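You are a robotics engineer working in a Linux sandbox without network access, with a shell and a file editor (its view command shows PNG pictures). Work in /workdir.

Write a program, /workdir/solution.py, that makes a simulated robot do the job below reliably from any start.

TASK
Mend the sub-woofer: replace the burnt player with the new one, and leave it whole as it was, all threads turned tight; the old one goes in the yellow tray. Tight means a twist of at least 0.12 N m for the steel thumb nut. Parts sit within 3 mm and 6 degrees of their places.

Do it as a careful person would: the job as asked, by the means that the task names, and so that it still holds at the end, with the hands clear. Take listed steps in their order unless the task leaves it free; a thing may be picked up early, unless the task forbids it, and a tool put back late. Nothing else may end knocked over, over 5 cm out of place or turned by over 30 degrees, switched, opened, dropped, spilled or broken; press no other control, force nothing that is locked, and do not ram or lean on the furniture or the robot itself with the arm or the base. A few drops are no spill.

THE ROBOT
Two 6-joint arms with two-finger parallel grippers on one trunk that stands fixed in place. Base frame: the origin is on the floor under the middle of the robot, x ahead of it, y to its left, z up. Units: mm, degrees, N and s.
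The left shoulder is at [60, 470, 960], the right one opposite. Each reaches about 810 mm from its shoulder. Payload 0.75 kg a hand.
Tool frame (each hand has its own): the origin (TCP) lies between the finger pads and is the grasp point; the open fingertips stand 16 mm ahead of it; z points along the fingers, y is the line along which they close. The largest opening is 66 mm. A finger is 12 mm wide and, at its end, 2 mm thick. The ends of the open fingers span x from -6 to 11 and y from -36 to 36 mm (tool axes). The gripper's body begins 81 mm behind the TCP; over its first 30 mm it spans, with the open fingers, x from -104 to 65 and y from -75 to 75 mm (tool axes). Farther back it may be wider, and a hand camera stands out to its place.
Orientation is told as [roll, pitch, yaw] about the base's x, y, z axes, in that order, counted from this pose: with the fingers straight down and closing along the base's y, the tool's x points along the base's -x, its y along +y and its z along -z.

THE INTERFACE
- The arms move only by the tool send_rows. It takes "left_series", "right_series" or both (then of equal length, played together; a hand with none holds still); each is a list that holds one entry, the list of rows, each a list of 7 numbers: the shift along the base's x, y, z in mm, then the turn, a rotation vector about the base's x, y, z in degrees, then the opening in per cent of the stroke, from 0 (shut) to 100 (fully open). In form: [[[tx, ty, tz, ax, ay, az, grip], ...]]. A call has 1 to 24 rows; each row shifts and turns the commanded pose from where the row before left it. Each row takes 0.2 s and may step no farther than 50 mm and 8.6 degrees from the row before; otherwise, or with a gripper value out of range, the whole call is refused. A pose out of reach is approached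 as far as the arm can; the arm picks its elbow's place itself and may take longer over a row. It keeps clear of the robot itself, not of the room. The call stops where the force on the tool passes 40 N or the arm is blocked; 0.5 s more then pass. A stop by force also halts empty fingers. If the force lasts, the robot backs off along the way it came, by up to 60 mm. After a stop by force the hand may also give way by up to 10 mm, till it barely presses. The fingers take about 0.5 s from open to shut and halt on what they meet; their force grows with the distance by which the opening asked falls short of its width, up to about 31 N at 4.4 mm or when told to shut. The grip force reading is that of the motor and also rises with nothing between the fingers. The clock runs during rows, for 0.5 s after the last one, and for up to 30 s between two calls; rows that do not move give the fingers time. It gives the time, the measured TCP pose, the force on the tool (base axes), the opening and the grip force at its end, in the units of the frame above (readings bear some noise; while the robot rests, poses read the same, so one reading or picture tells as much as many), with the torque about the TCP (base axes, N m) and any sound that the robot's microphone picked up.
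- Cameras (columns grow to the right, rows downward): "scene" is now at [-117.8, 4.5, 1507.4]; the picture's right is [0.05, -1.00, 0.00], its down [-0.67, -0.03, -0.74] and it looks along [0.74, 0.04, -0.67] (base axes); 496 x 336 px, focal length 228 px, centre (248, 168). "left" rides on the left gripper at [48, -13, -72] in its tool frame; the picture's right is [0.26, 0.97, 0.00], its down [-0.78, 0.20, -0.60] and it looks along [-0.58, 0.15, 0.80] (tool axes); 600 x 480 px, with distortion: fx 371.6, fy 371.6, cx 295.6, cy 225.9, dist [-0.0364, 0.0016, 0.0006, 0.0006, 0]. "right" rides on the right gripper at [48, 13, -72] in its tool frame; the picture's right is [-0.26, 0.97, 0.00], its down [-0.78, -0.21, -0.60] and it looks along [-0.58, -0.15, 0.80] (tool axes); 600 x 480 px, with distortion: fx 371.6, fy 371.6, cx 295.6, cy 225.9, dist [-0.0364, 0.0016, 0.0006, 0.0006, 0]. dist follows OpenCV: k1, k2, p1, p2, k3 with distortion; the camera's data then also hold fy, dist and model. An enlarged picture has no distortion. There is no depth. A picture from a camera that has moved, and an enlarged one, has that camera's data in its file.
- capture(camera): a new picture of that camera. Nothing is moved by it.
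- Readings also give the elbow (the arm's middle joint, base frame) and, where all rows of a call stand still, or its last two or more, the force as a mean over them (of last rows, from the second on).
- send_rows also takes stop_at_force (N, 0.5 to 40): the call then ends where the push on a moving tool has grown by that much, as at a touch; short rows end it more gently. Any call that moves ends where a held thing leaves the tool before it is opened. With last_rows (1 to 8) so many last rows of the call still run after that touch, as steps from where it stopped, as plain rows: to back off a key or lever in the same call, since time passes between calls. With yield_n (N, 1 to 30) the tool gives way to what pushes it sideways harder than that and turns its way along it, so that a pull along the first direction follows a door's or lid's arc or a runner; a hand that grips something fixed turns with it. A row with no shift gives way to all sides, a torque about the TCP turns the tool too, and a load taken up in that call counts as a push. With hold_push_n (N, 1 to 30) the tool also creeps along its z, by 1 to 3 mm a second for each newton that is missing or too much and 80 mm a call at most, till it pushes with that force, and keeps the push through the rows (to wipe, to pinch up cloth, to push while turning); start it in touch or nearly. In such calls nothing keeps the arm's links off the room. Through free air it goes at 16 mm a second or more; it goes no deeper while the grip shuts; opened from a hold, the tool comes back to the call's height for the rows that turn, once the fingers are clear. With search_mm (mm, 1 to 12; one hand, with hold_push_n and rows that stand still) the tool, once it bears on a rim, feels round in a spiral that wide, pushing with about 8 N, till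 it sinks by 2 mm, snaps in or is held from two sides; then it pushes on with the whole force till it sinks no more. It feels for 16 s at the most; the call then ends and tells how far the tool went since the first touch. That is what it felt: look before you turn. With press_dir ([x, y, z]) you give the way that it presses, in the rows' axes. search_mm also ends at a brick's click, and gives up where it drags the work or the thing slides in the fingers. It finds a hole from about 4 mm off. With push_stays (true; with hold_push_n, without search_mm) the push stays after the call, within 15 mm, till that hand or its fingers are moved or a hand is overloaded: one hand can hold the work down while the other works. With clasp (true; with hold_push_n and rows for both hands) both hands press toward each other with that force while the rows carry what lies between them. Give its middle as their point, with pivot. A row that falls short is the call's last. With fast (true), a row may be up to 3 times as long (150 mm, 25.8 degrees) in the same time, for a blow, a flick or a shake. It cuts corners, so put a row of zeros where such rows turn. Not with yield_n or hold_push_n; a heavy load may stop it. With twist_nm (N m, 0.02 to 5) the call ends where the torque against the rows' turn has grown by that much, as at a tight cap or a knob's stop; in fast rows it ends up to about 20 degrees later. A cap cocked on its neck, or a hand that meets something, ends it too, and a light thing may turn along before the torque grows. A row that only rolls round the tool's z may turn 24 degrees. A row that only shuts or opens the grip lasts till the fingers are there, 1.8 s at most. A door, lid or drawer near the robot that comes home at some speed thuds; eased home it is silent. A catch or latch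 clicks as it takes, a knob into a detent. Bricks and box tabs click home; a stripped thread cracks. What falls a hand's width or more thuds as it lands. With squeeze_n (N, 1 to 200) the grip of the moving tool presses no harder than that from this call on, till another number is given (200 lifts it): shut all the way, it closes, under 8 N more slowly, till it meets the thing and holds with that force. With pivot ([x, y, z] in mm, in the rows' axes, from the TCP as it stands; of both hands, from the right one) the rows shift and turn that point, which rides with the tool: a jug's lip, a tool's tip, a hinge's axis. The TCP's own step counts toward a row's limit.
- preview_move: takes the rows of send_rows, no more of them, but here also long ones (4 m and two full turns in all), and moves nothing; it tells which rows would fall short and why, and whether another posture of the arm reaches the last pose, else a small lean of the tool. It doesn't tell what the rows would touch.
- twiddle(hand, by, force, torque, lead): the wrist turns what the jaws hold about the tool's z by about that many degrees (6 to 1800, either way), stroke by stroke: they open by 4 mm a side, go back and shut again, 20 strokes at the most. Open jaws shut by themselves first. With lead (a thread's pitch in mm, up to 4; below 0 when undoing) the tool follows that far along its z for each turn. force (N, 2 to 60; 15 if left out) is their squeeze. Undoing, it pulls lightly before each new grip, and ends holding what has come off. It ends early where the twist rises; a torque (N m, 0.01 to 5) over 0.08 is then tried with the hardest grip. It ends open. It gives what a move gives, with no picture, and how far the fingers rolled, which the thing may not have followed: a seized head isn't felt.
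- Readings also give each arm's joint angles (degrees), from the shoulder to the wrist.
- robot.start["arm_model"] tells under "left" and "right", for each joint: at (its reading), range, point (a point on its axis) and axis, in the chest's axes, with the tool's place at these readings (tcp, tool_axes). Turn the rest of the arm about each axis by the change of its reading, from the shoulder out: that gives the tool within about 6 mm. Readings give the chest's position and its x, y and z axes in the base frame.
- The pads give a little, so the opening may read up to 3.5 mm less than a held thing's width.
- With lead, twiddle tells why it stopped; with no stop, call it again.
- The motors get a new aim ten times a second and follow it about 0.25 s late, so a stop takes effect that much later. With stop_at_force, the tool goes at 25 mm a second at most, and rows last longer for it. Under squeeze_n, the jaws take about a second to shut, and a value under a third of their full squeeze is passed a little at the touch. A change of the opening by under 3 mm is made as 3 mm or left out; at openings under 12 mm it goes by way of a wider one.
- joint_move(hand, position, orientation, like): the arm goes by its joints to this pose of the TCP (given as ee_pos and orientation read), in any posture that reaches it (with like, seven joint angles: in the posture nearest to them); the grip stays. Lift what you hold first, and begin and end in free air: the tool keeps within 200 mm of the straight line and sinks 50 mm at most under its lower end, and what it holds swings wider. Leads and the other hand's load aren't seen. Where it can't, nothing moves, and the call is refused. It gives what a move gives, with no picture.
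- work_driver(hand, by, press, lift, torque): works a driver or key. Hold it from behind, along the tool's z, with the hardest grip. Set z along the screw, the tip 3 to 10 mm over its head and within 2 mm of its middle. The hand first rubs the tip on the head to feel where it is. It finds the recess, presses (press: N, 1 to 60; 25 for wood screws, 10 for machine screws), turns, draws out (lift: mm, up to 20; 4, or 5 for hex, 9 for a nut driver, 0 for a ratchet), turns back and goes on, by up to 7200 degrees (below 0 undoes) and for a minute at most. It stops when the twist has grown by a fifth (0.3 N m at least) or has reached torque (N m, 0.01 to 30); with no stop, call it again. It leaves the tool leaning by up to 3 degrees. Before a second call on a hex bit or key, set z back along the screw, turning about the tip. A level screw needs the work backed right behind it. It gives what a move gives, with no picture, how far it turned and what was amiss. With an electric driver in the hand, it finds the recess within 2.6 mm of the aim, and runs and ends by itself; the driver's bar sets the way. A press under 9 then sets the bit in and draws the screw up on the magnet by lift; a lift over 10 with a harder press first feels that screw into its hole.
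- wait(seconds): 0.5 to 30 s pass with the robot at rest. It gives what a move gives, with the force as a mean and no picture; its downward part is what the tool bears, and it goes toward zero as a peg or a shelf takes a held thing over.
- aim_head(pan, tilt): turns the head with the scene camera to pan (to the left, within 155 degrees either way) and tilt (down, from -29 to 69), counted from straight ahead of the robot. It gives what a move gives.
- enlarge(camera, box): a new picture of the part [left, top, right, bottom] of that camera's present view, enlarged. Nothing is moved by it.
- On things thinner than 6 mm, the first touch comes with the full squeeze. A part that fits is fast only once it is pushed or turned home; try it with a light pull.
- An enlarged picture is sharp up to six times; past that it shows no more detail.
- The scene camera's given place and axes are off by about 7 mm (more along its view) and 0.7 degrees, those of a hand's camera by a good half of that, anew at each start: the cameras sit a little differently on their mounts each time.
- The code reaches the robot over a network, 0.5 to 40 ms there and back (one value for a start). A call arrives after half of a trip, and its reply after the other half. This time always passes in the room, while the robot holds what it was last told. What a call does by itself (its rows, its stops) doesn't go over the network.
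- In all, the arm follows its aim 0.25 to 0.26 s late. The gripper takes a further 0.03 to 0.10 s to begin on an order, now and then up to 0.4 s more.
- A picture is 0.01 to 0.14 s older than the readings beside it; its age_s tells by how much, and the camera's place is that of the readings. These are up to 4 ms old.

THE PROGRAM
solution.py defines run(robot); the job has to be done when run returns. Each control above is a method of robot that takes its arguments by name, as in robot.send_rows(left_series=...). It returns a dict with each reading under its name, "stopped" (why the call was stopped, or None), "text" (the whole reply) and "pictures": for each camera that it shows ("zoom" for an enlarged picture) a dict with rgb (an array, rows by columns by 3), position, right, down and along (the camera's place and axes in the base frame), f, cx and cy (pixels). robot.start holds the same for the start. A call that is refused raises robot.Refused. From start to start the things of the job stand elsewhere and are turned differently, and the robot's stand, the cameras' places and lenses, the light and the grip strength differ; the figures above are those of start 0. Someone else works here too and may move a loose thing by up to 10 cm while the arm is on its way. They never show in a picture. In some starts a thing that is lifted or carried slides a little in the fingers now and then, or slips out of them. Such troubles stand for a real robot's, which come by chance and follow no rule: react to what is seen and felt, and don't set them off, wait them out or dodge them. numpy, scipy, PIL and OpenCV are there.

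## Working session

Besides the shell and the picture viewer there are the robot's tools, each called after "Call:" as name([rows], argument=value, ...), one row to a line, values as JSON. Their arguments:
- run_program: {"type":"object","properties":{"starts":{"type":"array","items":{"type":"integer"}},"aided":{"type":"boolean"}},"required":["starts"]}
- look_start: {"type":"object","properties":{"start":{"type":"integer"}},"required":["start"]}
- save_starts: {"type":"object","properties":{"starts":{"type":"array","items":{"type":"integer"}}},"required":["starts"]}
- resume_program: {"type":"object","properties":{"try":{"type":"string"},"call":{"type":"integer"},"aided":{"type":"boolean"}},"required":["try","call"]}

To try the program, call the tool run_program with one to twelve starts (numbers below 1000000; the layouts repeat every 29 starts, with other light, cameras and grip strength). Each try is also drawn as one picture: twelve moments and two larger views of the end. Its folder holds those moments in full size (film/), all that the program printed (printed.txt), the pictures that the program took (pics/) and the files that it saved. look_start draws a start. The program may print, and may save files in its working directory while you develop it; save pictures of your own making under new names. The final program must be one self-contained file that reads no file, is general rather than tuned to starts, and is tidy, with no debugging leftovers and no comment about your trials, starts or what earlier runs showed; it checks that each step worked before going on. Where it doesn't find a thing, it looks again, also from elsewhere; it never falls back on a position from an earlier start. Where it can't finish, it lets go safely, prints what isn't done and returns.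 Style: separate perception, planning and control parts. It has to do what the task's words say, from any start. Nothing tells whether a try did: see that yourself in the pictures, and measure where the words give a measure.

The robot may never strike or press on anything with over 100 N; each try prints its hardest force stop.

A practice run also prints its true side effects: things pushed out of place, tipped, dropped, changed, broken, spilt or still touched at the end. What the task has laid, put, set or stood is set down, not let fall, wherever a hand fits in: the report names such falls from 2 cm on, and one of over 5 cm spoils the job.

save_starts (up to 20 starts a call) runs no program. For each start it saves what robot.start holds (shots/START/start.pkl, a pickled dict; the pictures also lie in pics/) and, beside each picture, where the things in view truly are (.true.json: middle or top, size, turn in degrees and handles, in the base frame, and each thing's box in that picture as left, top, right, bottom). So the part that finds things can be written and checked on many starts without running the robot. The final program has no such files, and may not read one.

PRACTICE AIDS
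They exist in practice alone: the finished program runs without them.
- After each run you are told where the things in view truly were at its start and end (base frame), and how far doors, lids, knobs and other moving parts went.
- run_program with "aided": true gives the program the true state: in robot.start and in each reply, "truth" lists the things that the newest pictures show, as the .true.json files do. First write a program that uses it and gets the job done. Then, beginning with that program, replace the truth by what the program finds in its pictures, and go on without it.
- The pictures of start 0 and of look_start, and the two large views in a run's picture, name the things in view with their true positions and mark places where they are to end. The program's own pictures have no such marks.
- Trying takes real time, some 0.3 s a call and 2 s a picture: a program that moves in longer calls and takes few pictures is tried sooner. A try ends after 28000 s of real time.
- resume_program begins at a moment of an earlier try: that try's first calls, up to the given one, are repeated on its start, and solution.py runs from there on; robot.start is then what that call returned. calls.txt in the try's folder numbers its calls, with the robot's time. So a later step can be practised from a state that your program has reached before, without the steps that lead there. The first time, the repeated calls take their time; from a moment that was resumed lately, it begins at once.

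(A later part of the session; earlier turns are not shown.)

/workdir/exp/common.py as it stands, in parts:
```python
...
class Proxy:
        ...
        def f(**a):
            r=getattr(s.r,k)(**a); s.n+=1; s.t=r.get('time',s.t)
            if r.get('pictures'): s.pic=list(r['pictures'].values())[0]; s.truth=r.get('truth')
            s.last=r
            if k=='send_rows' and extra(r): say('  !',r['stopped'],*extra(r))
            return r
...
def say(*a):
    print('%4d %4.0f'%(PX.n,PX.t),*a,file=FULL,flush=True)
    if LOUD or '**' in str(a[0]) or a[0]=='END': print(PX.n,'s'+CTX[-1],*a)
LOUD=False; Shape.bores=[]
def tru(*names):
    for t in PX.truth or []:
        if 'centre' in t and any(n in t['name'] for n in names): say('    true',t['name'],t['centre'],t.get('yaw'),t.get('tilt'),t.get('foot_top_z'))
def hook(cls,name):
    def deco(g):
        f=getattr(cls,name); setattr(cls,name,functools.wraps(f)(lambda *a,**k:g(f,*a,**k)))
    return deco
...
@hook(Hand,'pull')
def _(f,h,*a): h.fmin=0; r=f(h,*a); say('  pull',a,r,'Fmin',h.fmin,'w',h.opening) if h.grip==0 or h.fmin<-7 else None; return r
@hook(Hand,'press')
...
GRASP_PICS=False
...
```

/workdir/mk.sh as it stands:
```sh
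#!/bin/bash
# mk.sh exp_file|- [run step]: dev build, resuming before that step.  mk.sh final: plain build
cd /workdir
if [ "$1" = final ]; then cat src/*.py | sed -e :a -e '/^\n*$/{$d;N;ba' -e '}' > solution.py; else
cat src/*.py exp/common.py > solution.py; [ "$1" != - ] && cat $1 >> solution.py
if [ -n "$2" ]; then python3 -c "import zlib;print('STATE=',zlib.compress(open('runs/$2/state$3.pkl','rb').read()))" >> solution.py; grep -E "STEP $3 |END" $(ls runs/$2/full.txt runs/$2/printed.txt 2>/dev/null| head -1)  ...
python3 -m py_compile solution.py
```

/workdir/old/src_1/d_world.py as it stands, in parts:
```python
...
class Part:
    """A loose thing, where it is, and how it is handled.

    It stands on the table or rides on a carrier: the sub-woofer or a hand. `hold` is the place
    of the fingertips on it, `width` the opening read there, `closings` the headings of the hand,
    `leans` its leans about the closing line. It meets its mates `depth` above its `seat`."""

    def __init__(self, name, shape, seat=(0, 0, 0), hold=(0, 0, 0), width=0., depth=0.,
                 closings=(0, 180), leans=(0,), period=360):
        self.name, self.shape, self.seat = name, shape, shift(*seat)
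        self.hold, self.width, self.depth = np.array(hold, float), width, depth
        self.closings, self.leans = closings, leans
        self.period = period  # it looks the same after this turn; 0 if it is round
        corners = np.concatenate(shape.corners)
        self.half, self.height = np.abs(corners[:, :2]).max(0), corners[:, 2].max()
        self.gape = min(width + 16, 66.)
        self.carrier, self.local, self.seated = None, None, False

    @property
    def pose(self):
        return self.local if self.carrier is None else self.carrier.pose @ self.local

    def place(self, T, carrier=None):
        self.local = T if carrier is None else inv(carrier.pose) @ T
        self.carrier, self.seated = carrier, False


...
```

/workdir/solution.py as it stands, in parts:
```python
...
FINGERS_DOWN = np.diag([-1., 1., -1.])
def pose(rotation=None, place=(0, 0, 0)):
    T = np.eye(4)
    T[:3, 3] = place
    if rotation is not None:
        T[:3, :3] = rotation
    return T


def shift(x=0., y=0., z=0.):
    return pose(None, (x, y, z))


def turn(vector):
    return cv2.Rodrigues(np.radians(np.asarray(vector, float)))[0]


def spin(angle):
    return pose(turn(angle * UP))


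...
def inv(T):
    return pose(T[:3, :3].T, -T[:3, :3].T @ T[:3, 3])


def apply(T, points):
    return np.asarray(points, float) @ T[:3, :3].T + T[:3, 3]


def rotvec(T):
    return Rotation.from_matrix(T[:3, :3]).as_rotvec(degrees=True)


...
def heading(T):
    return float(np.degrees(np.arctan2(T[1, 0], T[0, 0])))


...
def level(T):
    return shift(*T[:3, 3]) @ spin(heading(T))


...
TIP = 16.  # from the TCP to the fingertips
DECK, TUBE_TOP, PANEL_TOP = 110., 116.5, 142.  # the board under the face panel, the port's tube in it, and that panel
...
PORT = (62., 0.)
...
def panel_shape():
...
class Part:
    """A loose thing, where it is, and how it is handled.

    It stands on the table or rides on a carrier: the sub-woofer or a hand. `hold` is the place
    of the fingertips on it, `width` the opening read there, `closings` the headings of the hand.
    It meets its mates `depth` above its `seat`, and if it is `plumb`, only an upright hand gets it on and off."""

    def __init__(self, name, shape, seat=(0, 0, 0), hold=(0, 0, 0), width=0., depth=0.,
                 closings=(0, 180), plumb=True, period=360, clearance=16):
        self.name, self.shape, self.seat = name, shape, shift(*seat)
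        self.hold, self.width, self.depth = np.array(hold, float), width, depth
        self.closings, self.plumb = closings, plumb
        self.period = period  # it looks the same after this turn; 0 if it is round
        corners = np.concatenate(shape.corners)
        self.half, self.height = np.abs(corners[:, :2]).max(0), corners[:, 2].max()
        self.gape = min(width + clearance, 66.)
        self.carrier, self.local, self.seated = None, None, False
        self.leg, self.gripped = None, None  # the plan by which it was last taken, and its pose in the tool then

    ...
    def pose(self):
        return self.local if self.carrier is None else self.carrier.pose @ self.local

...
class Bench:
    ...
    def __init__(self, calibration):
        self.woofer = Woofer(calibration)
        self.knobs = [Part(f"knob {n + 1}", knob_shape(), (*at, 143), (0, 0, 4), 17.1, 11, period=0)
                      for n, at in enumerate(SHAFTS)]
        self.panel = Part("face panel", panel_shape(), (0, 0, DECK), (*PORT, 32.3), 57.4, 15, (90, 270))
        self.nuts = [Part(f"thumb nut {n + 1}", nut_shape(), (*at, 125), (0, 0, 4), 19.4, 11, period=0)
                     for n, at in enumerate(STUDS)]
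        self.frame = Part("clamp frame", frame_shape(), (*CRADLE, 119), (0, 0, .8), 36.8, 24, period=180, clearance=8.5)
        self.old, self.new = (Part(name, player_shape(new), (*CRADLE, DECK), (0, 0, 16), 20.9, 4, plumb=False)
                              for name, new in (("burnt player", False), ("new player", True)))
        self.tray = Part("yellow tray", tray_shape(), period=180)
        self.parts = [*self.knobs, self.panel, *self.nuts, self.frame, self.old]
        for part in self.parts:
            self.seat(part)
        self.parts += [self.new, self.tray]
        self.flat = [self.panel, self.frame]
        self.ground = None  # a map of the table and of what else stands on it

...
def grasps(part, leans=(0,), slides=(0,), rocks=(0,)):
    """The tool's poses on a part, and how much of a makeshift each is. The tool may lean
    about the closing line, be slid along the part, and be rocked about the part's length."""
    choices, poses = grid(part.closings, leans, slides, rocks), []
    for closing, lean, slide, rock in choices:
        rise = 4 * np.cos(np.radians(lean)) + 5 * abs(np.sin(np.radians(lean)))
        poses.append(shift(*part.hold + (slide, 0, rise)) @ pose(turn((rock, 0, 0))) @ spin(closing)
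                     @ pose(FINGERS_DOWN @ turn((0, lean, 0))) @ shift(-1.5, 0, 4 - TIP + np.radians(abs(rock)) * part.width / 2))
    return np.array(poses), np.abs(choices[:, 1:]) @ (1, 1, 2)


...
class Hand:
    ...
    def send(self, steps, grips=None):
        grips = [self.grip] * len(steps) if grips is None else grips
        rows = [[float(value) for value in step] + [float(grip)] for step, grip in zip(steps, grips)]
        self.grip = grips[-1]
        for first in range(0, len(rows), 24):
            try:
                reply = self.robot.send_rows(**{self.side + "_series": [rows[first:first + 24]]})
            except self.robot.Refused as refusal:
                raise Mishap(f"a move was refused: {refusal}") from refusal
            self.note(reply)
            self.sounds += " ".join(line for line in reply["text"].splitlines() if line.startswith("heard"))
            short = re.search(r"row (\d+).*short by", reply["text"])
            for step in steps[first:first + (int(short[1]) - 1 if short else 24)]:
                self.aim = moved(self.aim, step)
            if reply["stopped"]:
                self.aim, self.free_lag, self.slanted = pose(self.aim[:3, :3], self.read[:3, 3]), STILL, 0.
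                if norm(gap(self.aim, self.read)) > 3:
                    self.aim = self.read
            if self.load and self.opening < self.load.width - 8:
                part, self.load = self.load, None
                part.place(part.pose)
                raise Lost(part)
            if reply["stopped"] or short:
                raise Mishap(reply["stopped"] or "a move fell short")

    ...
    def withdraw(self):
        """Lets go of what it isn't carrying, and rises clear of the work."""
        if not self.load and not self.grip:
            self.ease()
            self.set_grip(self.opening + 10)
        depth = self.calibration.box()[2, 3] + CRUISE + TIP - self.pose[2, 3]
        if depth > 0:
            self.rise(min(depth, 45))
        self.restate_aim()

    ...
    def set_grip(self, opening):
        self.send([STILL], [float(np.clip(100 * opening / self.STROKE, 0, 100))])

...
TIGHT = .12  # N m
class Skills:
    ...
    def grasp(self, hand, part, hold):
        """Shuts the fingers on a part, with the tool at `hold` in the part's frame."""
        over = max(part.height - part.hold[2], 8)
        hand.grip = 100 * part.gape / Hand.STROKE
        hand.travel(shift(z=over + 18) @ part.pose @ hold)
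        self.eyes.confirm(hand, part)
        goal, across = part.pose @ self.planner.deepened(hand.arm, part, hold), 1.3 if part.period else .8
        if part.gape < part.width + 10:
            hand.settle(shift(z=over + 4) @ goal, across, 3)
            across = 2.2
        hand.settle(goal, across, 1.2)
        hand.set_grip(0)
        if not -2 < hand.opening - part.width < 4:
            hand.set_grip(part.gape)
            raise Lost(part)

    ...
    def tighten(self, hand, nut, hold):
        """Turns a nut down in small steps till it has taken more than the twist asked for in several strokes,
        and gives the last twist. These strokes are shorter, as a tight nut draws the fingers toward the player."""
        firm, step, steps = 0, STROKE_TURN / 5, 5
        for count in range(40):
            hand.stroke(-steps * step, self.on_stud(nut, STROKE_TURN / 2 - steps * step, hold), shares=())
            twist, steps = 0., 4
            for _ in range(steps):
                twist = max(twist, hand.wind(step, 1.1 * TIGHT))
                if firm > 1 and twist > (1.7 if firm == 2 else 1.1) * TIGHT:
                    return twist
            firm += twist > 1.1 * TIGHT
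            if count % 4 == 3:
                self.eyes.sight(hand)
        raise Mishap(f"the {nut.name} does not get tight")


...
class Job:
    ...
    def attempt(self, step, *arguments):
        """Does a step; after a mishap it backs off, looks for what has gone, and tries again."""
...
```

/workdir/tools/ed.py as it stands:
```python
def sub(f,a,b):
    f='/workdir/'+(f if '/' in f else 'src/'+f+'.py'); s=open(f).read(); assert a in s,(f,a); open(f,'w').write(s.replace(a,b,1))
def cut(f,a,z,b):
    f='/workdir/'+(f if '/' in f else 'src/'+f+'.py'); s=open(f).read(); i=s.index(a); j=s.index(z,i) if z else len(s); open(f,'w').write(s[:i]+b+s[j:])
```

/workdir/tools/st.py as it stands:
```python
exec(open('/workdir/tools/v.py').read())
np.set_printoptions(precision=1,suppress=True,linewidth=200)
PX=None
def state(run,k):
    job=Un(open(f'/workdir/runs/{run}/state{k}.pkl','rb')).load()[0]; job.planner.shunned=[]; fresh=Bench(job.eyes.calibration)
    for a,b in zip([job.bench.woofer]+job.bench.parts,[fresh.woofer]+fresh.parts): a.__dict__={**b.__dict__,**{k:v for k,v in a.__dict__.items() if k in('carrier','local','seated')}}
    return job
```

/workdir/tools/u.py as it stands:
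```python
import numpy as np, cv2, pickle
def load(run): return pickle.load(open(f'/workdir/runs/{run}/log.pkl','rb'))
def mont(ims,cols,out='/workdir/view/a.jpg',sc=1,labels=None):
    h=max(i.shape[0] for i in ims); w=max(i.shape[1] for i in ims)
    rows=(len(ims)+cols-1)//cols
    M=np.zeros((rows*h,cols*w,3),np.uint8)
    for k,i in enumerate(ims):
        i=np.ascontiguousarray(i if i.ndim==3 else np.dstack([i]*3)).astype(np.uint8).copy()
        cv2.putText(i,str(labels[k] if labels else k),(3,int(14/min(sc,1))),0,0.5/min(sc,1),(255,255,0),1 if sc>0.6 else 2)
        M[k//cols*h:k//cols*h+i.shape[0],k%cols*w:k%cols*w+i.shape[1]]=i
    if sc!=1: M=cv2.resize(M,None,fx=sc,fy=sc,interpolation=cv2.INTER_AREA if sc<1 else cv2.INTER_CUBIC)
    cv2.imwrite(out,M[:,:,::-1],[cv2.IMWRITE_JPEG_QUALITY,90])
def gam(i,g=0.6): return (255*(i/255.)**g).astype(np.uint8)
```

```bash
cd /workdir; for r in runs/05[0-5]_*; do [ -f $r/full.txt ] || continue; a=$(sed -n '/STEP 5 /,/STEP 6 /p' $r/full.txt | grep -E "pull \(6" | sed -E 's/.*pull \(6, (3.)[^)]*\) (T|F)[a-z]* Fmin -([0-9]*).*/\2\3/' | tr '\n' ' '); b=$(sed -n '/press the face panel/,/press knob 1/p' $r/full.txt | grep -E " press (T|F)" | sed -E 's/.*press (T|F)[a-z]* F \[.* ([-0-9]+)\.[0-9 ]*\].*/\1\2/' | tr '\n' ' '); echo -n "${r#runs/*start}: $a| $b; "; done; echo; tail -c 900 tools/v.py; time python3 tools/dry.py $(cat /tmp/all29.txt) 2>&1 | cut -c1-170
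```

```text
31: F21 T16 | T22 ; 33: T14 | F29 T20 ; 36: F20 T15 | F26 T19 ; 37: F18 T18 | T19 ; 39: T23 | T21 ; 40: F21 T16 | ; 41: F24 T16 | T19 ; 43: F20 T19 | ; 45: F21 T20 | T19 ; 47: F22 T19 | F27 T18 ; 50: F21 T19 | T20 ; 54: T15 | T19 ; 58: T15 | T18 ; 59: F19 T16 | ; 61: F18 T21 | F28 F35 ; 63: F18 T17 | T17 ; 64: F20 T17 | T22 ; 67: F18 T13 T7 | T23 ; 69: F22 T20 | T25 ; 70: F20 T18 | T19 ; 71: F20 T19 | T19 ; 72: F19 T17 | T23 ; 75: F21 T18 | T18 ; 82: F21 T18 | T16 ; 60: F20 T21 | T20 ; 62: T20 | T16 ; 65: T20 | T20 ; 66: F17 T17 | F27 T22 ; 68: T15 | T15 ; 73: F19 T18 | F26 T20 ; 74: F21 T17 | T16 ; 76: F23 T17 | T20 ; 77: F20 T18 | T21 ; 78: F19 T11 | T20 ; 79: T11 | T21 ; 80: F19 T20 | T22 ; 100: T16 | T21 ; 101: F18 T20 T5 | T21 ; 111: F20 T20 | T19 ; 81: F22 T12 | T17 ; 83: T18 | T18 ; 84: F17 T20 | F27 T24 ; 85: F20 T15 | F26 T22 ; 86: T14 | T18 ; 88: F19 T17 | F28 T18 ; 90: F24 T16 | F26 T18 ; 98: F21 T17 | T26 ; 99: F18 T17 | F28 T23 ; 103: T16 | T22 ; 104: F20 T15 | T21 ; 105: F20 T14 | T18 ; 108: T19 | ; 112: F22 T16 | T22 ; 117: F18 T20 | T18 ; 87: F18 T14 | F30 T22 ; 89: F18 T17 | T17 ; 92: F20 T12 | ; 93: F20 T19 | T15 ; 94: T14 | T20 ; 97: F24 T17 | F26 T24 ; 121: T21 | T17 ; 122: T18 | T24 ; 126: F18 T17 | T22 ; 129: F18 T17 | T19 ; 132: F20 T19 | T19 ; 134: F21 T18 | T22 ; 136: F20 T18 | T21 ; 137: T15 | T21 ; 138: F18 T12 | T18 ; 140: F19 T17 | T19 ; 142: T19 | T20 ; 146: F20 T17 | T18 ; 
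e(n)[k],eye)[0][0])
            for k in range(6): J[:,n+6*i+k]=f(apply(motion(1e-5*np.eye(6)[k]),P))
            H+=J.T@(J*w[:,None]); b+=J.T@(w*d)
        dx=np.linalg.solve(H,b); x+=dx[:n]; Ts=[T@motion(dx[n+6*i:n+6*i+6]) for T,i in zip(Ts,tie)]
    sd=np.sqrt(np.diag(np.linalg.inv(H))); print(' '.join('%s=%.2f(%.2f)'%a for a in zip(keys,x,sd)),np.round(sh,2))
    return make(**dict(zip(keys,x))),Ts
class Un(pickle.Unpickler):
    def persistent_load(s,i): return globals()[i]
def loadn(run):
    L=Un(open(f'/workdir/runs/{run}/log.pkl','rb')).load()
    for l in L: l['pic']['rgb']=cv2.imdecode(l['pic']['rgb'],1)
    return L
def nview(l):
    v=View(l['pic']); v.pose=l['pose']; v.screens=l['screens']; return v
def shown(l):
    v=nview(l); im=gam(v.rgb,.8).copy()
    for (sh,T),c in zip(l['fits'][::-1],((255,0,0),(0,0,255),(255,0,255))): draw(v,sh,T,im,c)
    return im
Shape.bores=[]
l 054_start87 slide [-85.  50.] l30 sl57 burnt:l30/0 new p:r40/0> new p:l40/0> new p:l0/0 slide [ 88. -44.] l30 sl-35
l 055_start146 slide [-95. 110.] r30 sl31 burnt:r0/0 new p:r0/0 slide [  98. -104.] r30 sl-109
l 054_start89 slide [-70.  50.] l19 sl58 burnt:l19/0 new p:l30/0 slide [ 73. -44.] l19 sl-24
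l 053_start90 burnt:l0/0 new p:r10/16> new p:l30/0
l 052_start62 slide [-80.  45.] l19 sl57 burnt:l30/0 new p:l30/7 slide [ 83. -39.] l19 sl-29
l 055_start121 slide [-65.  65.] l19 sl53 burnt:r19/0 new p:r10/0> new p:r19/0 slide [ 68. -59.] l19 sl-35
l 055_start122 slide [-40.  35.] l10 sl56 burnt:l19/0 new p:r19/0> new p:l0/0 slide [ 43. -29.] l10 sl5
l 054_start94 burnt:l10/0 new p:l30/0
l 052_start66 slide [-80.  60.] l30 sl59 burnt:l19/0 new p:r0/16> new p:l30/0 slide [ 83. -54.] l30 sl-36
l 051_start67 slide [-70.  55.] l19 sl58 burnt:l19/0 new p:l50/0 slide [ 73. -49.] l19 sl-27
l 055_start126 slide [-60.  60.] l19 sl53 burnt:r19/0 new p:r50/0 slide [ 63. -54.] l19 sl-28
l 053_start98 new p:l0/0 slide [-55.  40.] l19 sl62 burnt:l10/0 new p:l0/0 slide [ 59. -34.] l19 sl-2
l 053_start99 new p:l0/0 slide [-30.  40.] l10 sl49 burnt:r19/0 new p:l0/0 slide [ 33. -34.] l10 sl1
l 055_start129 new p:l10/0 slide [-85.  85.] l30 sl50 burnt:r19/0 new p:l10/0 slide [ 88. -79.] l30 sl-65
l 053_start101 slide [-85.  50.] l30 sl63 burnt:l10/0 new p:l40/0 slide [ 88. -44.] l30 sl-31
l 052_start73 slide [-70.  60.] l19 sl58 burnt:l30/0 new p:r30/0> new p:l40/0 slide [ 73. -54.] l19 sl-30
l 055_start132 slide [-65.  60.] l19 sl52 burnt:r19/0 new p:r19/0 slide [ 68. -54.] l19 sl-32
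l 054_start104 burnt:l19/0 new p:l30/0
l 055_start134 slide [-90.  90.] l30 sl50 burnt:r19/0 new p:r19/0 slide [ 93. -84.] l30 sl-72
l 052_start77 slide [-75.  55.] l19 sl58 burnt:l19/0 new p:r50/0 slide [ 78. -49.] l19 sl-31
l 055_start136 slide [-70.  65.] l19 sl59 burnt:l30/0 new p:l19/16 slide [ 73. -59.] l19 sl-32
l 055_start137 slide [-90.  90.] l30 sl50 burnt:r19/0 new p:r19/0 slide [ 93. -84.] l30 sl-72
l 055_start138 slide [-85.  90.] l30 sl49 burnt:r19/0 new p:r19/0 slide [ 88. -84.] l30 sl-70
l 053_start81 slide [-75.  50.] l19 sl58 burnt:l19/0 new p:r19/0> new p:l19/0 slide [ 78. -44.] l19 sl-27
l 055_start140 slide [-10.  10.] l0 sl53 burnt:l19/0 new p:r19/7 slide [13. -4.] l0 sl39
l 054_start112 slide [-60.  30.] l19 sl61 burnt:l10/0 new p:l19/7 slide [ 63. -24.] l19 sl-1
l 055_start142 slide [-65.  65.] l19 sl61 burnt:l0/0 new p:r10/0> new p:l19/0 slide [ 68. -59.] l19 sl-27
l 053_start85 slide [-40.  40.] l10 sl58 burnt:l19/0 new p:r10/0> new p:l0/0 slide [ 43. -34.] l10 sl3
l 053_start86 slide [-85.  50.] l30 sl57 burnt:l19/0 new p:r19/0> new p:l30/0 slide [ 88. -44.] l30 sl-35
real	3m5.498s
user	3m51.055s
sys	0m12.257s
```

```bash
cd /workdir; cmp solution.py old/final_060.py && echo same; diff -rq src old/src_060; cat src/a_geometry.py | sed -n 1,110p
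```

```text
same
"""Mends a sub-woofer: takes off its knobs, face panel, thumb nuts and clamp frame, puts the burnt
player in the yellow tray, fits the new one, and builds it all up again.

Perception fits edge models of the parts to the pictures; the same fits gauge the arms' errors.
Planning picks arms, grasps and parking places on a height map of the table.
Control moves the hands by sight and by touch. The job, at the end of the file, ties them together."""
import re
from contextlib import contextmanager, suppress
from copy import copy

import cv2
import numpy as np
from scipy.spatial import cKDTree
from scipy.spatial.transform import Rotation

# ======================================================================================
# Geometry: poses are 4 x 4 matrices, lengths are in mm and angles in degrees
# ======================================================================================

UP = np.array([0., 0., 1.])
FINGERS_DOWN = np.diag([-1., 1., -1.])


def pose(rotation=None, place=(0, 0, 0)):
    T = np.eye(4)
    T[:3, 3] = place
    if rotation is not None:
        T[:3, :3] = rotation
    return T


def shift(x=0., y=0., z=0.):
    return pose(None, (x, y, z))


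def turn(vector):
    return cv2.Rodrigues(np.radians(np.asarray(vector, float)))[0]


def spin(angle):
    return pose(turn(angle * UP))


def motion(six):
    return pose(turn(six[3:6]), six[:3])


def inv(T):
    return pose(T[:3, :3].T, -T[:3, :3].T @ T[:3, 3])


def apply(T, points):
    return np.asarray(points, float) @ T[:3, :3].T + T[:3, 3]


def rotvec(T):
    return Rotation.from_matrix(T[:3, :3]).as_rotvec(degrees=True)


def gap(goal, now):
    """The shift and the turn, in world axes, that take one pose to the other."""
    return np.r_[goal[:3, 3] - now[:3, 3], rotvec(goal[:3, :3] @ now[:3, :3].T)]


def moved(T, six):
    """The pose shifted, and turned about its own origin, in world axes."""
    return pose(turn(six[3:]) @ T[:3, :3], T[:3, 3] + six[:3])


def norm(vector):
    return float(np.linalg.norm(vector))


def unit(vectors):
    vectors = np.asarray(vectors, float)
    return vectors / np.maximum(np.linalg.norm(vectors, axis=-1, keepdims=True), 1e-9)


def wrap(angle, period=360.):
    return (angle + period / 2) % period - period / 2


def heading(T):
    return float(np.degrees(np.arctan2(T[1, 0], T[0, 0])))


def tilt(T):
    return float(np.degrees(np.arccos(np.clip(T[2, 2], -1, 1))))


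def level(T):
    return shift(*T[:3, 3]) @ spin(heading(T))


def slope(T):
    """What a pose has beyond its place and heading; a slight tilt counts as none."""
    return inv(level(T)) @ T if tilt(T) > 3 else np.eye(4)


def grid(*axes):
    return np.stack(np.meshgrid(*axes, indexing="ij"), -1).reshape(-1, len(axes)).astype(float)


def ring(radius, count):
    angles = np.linspace(0, 2 * np.pi, count, endpoint=False)
    return radius * np.c_[np.cos(angles), np.sin(angles)]
```

```bash
cd /workdir; cat tools/show2.py; cat tools/mc.py | head -40; grep -n "load" runs/055_start121/full.txt | head -20; nproc
```

```text
exec(open('/workdir/tools/v.py').read())
# show2.py run:call ... : pictures with fits from several runs
C={}; S=[]
for a in sys.argv[1:]:
    r,n=a.split(':'); C.setdefault(r,None); C[r]=C[r] or loadn(r); S.append([l for l in C[r] if l['n']<=int(n)][-1])
mont([shown(l) for l in S],min(len(S),3 if len(S)!=4 else 2),sc=.7 if len(S)>2 else 1,labels=[a[4:] for a in sys.argv[1:]])
# mc.py RUNS: moves the parked panel at random (only known things block) and draws where no way is found
exec(open('/workdir/tools/st.py').read())
import time; rng=np.random.default_rng(0); ims=[]
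for run in sys.argv[1:]:
    job=state(run,15); b=job.bench; P=job.planner; p=b.panel; T0=p.pose; s=''; t=time.time()
    H=Relief(b).heights; im=cv2.cvtColor(np.clip(np.sqrt(H)*18,0,255).astype(np.uint8),cv2.COLOR_GRAY2RGB)
    g0=b.ground; b.ground=cv2.erode(np.where(g0>20,g0,0).astype(g0.dtype),disc(25)); R=Relief(b,p); b.ground=g0
    for _ in range(300):
        if len(s)>=12: break
        a=rng.uniform(0,6.3); T=shift(*rng.uniform(50,100)*np.array([np.cos(a),np.sin(a)]))@T0
        if not R.has_room(p,T[None],0)[0]: continue
        p.place(T)
        try:
            for n in range(1,5):
                g=P.leg(p,[b.woofer.pose@p.seat]); p.place(g.target)
                if g.last: break
            s+=str(n)
        except Mishap: s+='X'
        cv2.circle(im,tuple(int(v) for v in map_cells(apply(T,p.hold))),3,(255,0,0) if s[-1]=='X' else (0,255,0),-1)
    print(run[4:],T0[:2,3],round(heading(T0)),s,'%.0fs'%(time.time()-t)); ims.append(np.ascontiguousarray(np.swapaxes(im,0,1)[::-1,::-1][:,:520]))
mont(ims,4,sc=.6,labels=sys.argv[1:])
11:  86  136   load m0.44 n100 [ 0.1 -0.4 -0.1  0.3 -0.3 -0. ] w 16.8
17: 138  202   load m0.45 n100 [-0.2  0.1  0.4  0.1  0.1  0. ] w 16.8
21: 153  224   load m0.46 n104 [-0.1 -0.3 -0.2  0.2 -0.2 -0. ] w 17.2
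27: 209  299   load m0.47 n104 [0.2 0.1 0.4 0.  0.  0. ] w 17.2
32: 224  322   load m0.51 n102 [-0.  -0.4 -0.1  0.2  0.   0. ] w 17.2
35: 238  339   load m0.49 n102 [ 0.1  0.1  0.5 -0.1  0.6  0. ] w 17.2
39: 255  365   load m0.67 n317 [ 0.2 -0.3  0.1 -0.3 -0.   0.4] w 57.3
42: 272  387   load m0.67 n319 [-0.1  0.1  0.6 -0.8 -1.1 -0.1] w 57.3
47: 328  561   load m0.72 n96 [-0.1 -0.4  0.3  0.1  0.4  0. ] w 19.9
49: 340  577   load m0.57 n96 [-0.5  0.2  0.7 -0.  -0.3 -0.1] w 19.9
54: 397  751   load m0.66 n91 [-0.1 -0.3  0.3  0.1 -0.   0. ] w 19.5
56: 411  768   load m0.60 n86 [-0.5  0.2  1.  -0.1 -0.  -0.1] w 19.5
60: 426  788   load m0.57 n223 [-0.5  0.2 -0.  -0.1  0.1 -0.2] w 36.7
62: 443  806   load m0.71 n224 [-0.3 -0.   1.4  1.2 -0.9  0.2] w 36.7
70: 465  839   load m0.52 n218 [ 0.   0.4  0.2  0.1 -0.1 -0.2] w 20.7
73: 471  849   load m0.54 n220 [-0.3 -0.3  0.7  0.4 -0.1 -0.1] w 20.7
82: 498  887   load m0.65 n223 [-1.2  0.2  0.6  0.9  1.5  0.2] w 20.7
85: 509  904   load m0.69 n224 [-0.1 -0.1  0.4 -0.1  0.2  0.1] w 20.7
92: 529  936   load m0.61 n236 [-0.1 -0.   0.3 -0.3  0.4  0.5] w 20.7
95: 538  952   load m0.69 n235 [-0.2 -0.   0.4 -0.4 -0.1 -0.1] w 20.7
2
```

```bash
cd /workdir; for r in runs/05[0-5]_* runs/061*; do [ -f $r/full.txt ] || continue; a=$(sed -n '/STEP 5 /,/STEP 6 /p;/press the face panel/,/press knob 1/p' $r/full.txt | grep -E " leg " | cut -c11-90 | sed -E 's/ +/ /g; s/stance \[[^]]*\]//' | uniq | tr '\n' ';'); [ -n "$a" ] && echo "${r#runs/} $a"; done | cut -c1-260; echo; grep -h "MISHAP" runs/05[1-5]_*/full.txt | cut -c11- | sed -E 's/ +/ /g; s/knob ./knob/; s/nut ./nut/' | sort | uniq -c | sort -rn | cut -c1-170
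```

```text
      4  ** MISHAP the face panel is not where it was expected ['pick', 'grasp', 'confirm']
      4  ** MISHAP the face panel is not where it was expected ['come_down', 'follow', 'send']
      4  ** MISHAP something is in the way of the left hand ['pick', 'grasp', 'settle']
      3  ** MISHAP the knob is not where it was expected ['pick', 'grasp', 'confirm']
      2  ** MISHAP the new player does not go into its place ['attempt', 'insert', 'mate']
      2  ** MISHAP the face panel was not found ['attempt', 'find_again', 'seek']
      2  ** MISHAP the face panel is not where it was expected ['lay', 'bring', 'locate']
      2  ** MISHAP the face panel does not come off ['bring', 'unplug', 'lift']
      2  ** MISHAP the clamp frame does not sit in its place ['attempt', 'insert', 'check_seat']
      1  ** MISHAP the sub-woofer is not where it was expected ['grasp', 'confirm', 'sight']
      1  ** MISHAP the new player is not where it was expected ['pick', 'grasp', 'confirm']
      1  ** MISHAP the new player is not where it was expected ['come_down', 'follow', 'send']
      1  ** MISHAP the new player does not sit in its place ['attempt', 'insert', 'check_seat']
      1  ** MISHAP the knob is not where it was expected ['bring', 'pick', 'grasp']
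      1  ** MISHAP the clamp frame is not where it was expected ['sink', 'inch', 'send']
      1  ** MISHAP the clamp frame is not where it was expected ['rise', 'follow', 'send']
      1  ** MISHAP the clamp frame is not where it was expected ['come_down', 'follow', 'send']
      1  ** MISHAP the clamp frame does not go into its place ['attempt', 'insert', 'mate']
      1  ** MISHAP the clamp frame does not come off ['bring', 'pick', 'lift']
      1  ** MISHAP stopped in row 1 (left hand): the force on the tool passed its limit at 40 N (the readings are from after the stop); the commanded pose is now the meas
      1  ** MISHAP a move fell short ['tighten', 'stroke', 'send']
```

```bash
cd /workdir; python3 - <<'E'
exec(open('tools/ed.py').read())
sub('d_world','''    of the fingertips on it, `width` the opening read there, `closings` the headings of the hand.
''','''    of the fingertips on it, `width` the opening read there, `closings` the headings of the hand,
    and `pivot` tells how far up the fingers the hand may lean about it.
''')
sub('d_world','''closings=(0, 180), plumb=True, period=360, clearance=16):''','''closings=(0, 180), plumb=True, period=360, clearance=16, pivot=4):''')
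sub('d_world','''self.closings, self.plumb = closings, plumb''','''self.closings, self.plumb, self.pivot = closings, plumb, pivot''')
sub('d_world','''        self.gape = min(width + clearance, 66.)
''','''        self.gape = min(width + clearance, 66.)
        self.clench = (width - 9.5) * (width > 30)  # gives the full squeeze, yet can't pinch something else if it slips
''')
sub('d_world','''        self.panel = Part("face panel", panel_shape(), (0, 0, DECK), (*PORT, 32.3), 57.4, 15, (90, 270))
''','''        # the panel is held with one finger in the bass port and the other over its end
        self.panel = Part("face panel", panel_shape(), (0, 0, DECK), (93, 0, 14), 23., 15, (90, 270), clearance=20, pivot=21)
''')
sub('g_plan','''rise = 4 * np.cos''','''rise = part.pivot * np.cos''')
sub('g_plan','''        poses.append(shift(*part.hold + (slide, 0, rise)) @ pose(turn((rock, 0, 0))) @ spin(closing)
                     @ pose(FINGERS_DOWN @ turn((0, lean, 0))) @ shift(-1.5, 0, 4 - TIP + np.radians(abs(rock)) * part.width / 2))''',
'''        poses.append(shift(*part.hold + (slide, 0, rise)) @ pose(turn((rock, 0, 0))) @ spin(closing)
                     @ pose(FINGERS_DOWN @ turn((0, lean, 0)))
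                     @ shift(-1.5, 0, part.pivot - TIP + np.radians(abs(rock)) * part.width / 2))''')
sub('h_hand','''self.opening < self.load.width - 8:''','''self.opening < self.load.width - 6:''')
sub('h_hand','''        if not self.load and not self.grip:
''','''        if not self.load and self.grip * self.STROKE / 100 < max(self.opening - 2, 1):
''')
sub('j_skills','''        hand.set_grip(0)
''','''        hand.set_grip(part.clench)
''')
sub('j_skills','''twist > (1.7 if firm == 2 else 1.1) * TIGHT''','''twist > (1.7 if firm < 5 else 1.1) * TIGHT''')
E
sed -i 's/if h.grip==0 or h.fmin<-7 else None/if h.grip<80 or h.fmin<-7 else None/' exp/common.py
cat > exp/pa.py <<'E'
STOP=6; GRASP_PICS=True; LOUD=True
def after(job):
    for n in range(2):
        CTX.append('16'); job.attempt(job.push_on,job.bench.panel,(12,0,32)); tru('panel')
        if n==0: CTX.append('5'); job.attempt(job.park,job.bench.panel); tru('panel')
@hook(Eyes,'check_load')
def _(f,s,h,p,held,**k):
    r=f(s,h,p,held,**k); T=h.pose@r; say('   believed',apply(T,(0,0,20)),'%.1f'%(heading(T)-90),rotvec(inv(level(T))@T)[:2]); tru('panel'); return r
_run=run
def run(robot):
    _run(robot); raise RuntimeError('dev build: stopped on purpose')
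E
./mk.sh exp/pa.py 055_start126 5
```

```text
 177  248 STEP 5 lift off the face panel
```

Call:
resume_program(try="055_start126", call=177, aided=true)

```text
start 126: the program crashed; ended at 691 s after 242 calls; force stops 1, the hardest at 40 N; side effects: sub cabinet was pushed out of place; picture: runs/062_start126/film.png
truly, at the start (base frame, mm): new player middle [605.0, -58.0, 756.0], turned -8.0 degrees; sub-woofer face panel middle [445.0, 50.0, 870.0], turned -90.0 degrees; black control knob middle [369.0, 88.0, 890.0], turned -90.0 degrees; black control knob middle [405.0, 88.0, 890.0], turned -90.0 degrees; black control knob middle [441.0, 88.0, 890.0], turned -90.0 degrees; burnt player middle [415.0, 12.0, 866.0], turned -90.0 degrees; yellow tray top [382.0, -148.0, 744.0], turned 13.0 degrees; small sub-woofer middle [445.0, 50.0, 817.0], turned -90.0 degrees; yellow tray middle [382.0, -148.0, 751.0], turned 13.0 degrees; rear right speaker middle [525.0, 425.0, 792.0], turned -90.0 degrees
truly, at the end (base frame, mm): new player middle [605.0, -58.0, 756.0], turned -8.0 degrees; clamp frame middle [363.0, 66.0, 861.0], turned -90.0 degrees; steel thumb nut middle [309.0, 67.0, 871.0], turned -90.0 degrees; steel thumb nut middle [415.0, 67.0, 871.0], turned -90.0 degrees; sub-woofer face panel middle [333.0, 315.0, 760.0], turned -4.0 degrees; burnt player middle [362.0, 66.0, 866.0], turned -90.0 degrees; yellow tray top [382.0, -148.0, 744.0], turned 13.0 degrees; rear right speaker middle [525.0, 425.0, 792.0], turned -90.0 degrees; yellow audio lead middle [333.0, 602.0, 742.0]; front right speaker middle [525.0, 520.0, 792.0], turned -90.0 degrees; red audio lead middle [405.0, 615.0, 743.0]; test player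 middle [525.0, 633.0, 777.0], turned -90.0 degrees; yellow jack plug middle [350.0, 713.0, 746.0], turned -1.0 degrees; small sub-woofer middle [392.0, 105.0, 817.0], turned -90.0 degrees; yellow jack plug middle [315.0, 713.0, 746.0], turned -178.0 degrees; red jack plug middle [387.0, 713.0, 746.0], turned -180.0 degrees
 see face panel 0.86 [ 0.1 -0.4 -0.1  0. ]
349 s16   see face panel 0.56 [-0.6  0.6 -0.  -0.1]
353 s16   ** MISHAP the face panel is not where it was expected ['bring', 'pick', 'grasp']
Trying again: the face panel is not where it was expected.
358 s16   see face panel 0.86 [ 0.3 -1.6 -0.1  0. ] tilt [0. 0.] box [-52.5 212.2  -1. ]
362 s16   see face panel 0.85 [ 0.1 -0.2  0.3  0. ]
364 s16   see face panel 0.55 [-0.8  0.5 -0.3 -0. ]
370 s16   settle 6 [ 1.1 -1.  -0.6] [-0.3 -0.8 -0.4] slack 319
372 s16   ** MISHAP the face panel is not where it was expected ['bring', 'pick', 'grasp']
Trying again: the face panel is not where it was expected.
377 s16   see face panel 0.86 [ 0.4  0.3  0.4 -0.4] tilt [0. 0.] box [-53.2 212.6  -0.7]
381 s16   see face panel 0.87 [-0.2 -0.5  0.1  0. ]
383 s16   see face panel 0.55 [-0.6  0.6 -0.5 -0. ]
386 s16   ** MISHAP the face panel is not where it was expected ['bring', 'pick', 'grasp']
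Trying again: the face panel is not where it was expected.
391 s16   see face panel 0.86 [0.6 0.4 0.4 0.3] tilt [0. 0.] box [-53.1 213.6  -0.8]
393 s16   leg left stance [0. 0. 0.] lean 10 10.0 [340. 380.] 100 False
395 s16   see face panel 0.86 [ 0.2 -0.4  0.1  0. ]
395 s16   leg left stance [0. 0. 0.] lean 10 10.0 [340. 380.] 100 False
397 s16   see face panel 0.56 [-1.   0.9 -0.7  0. ]
401 s16   settle 4 [ 1.1  0.2 -0.2] [-0.7 -0.7 -0.4] slack 353
403 s16   ** MISHAP the face panel is not where it was expected ['bring', 'pick', 'grasp']
Trying again: the face panel is not where it was expected.
408 s16   see face panel 0.86 [-2.7 -2.4  0.6 -2.6] tilt [0. 0.] box [-56.8 211.6  -0.8]
410 s16   leg left stance [0. 0. 0.] lean 20 20.0 [355. 335.] 100 False
412 s16   see face panel 0.86 [0.3 0.1 0.2 0.1]
412 s16   leg left stance [0. 0. 0.] lean 20 20.0 [355. 335.] 100 False
414 s16   see face panel 0.53 [-0.9  0.9 -1.1  0. ]
419 s16   ** MISHAP the face panel is not where it was expected ['bring', 'pick', 'grasp']
<run_path>.Lost: the face panel is not where it was expected

Traceback (most recent call last):
  File "solution.py", line 2490, in run
    _run(robot); raise RuntimeError('dev build: stopped on purpose')
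                 ^^^^^^^^^^^^^^^^^^^^^^^^^^^^^^^^^^^^^^^^^^^^^^^^^^^
RuntimeError: dev build: stopped on purpose
```

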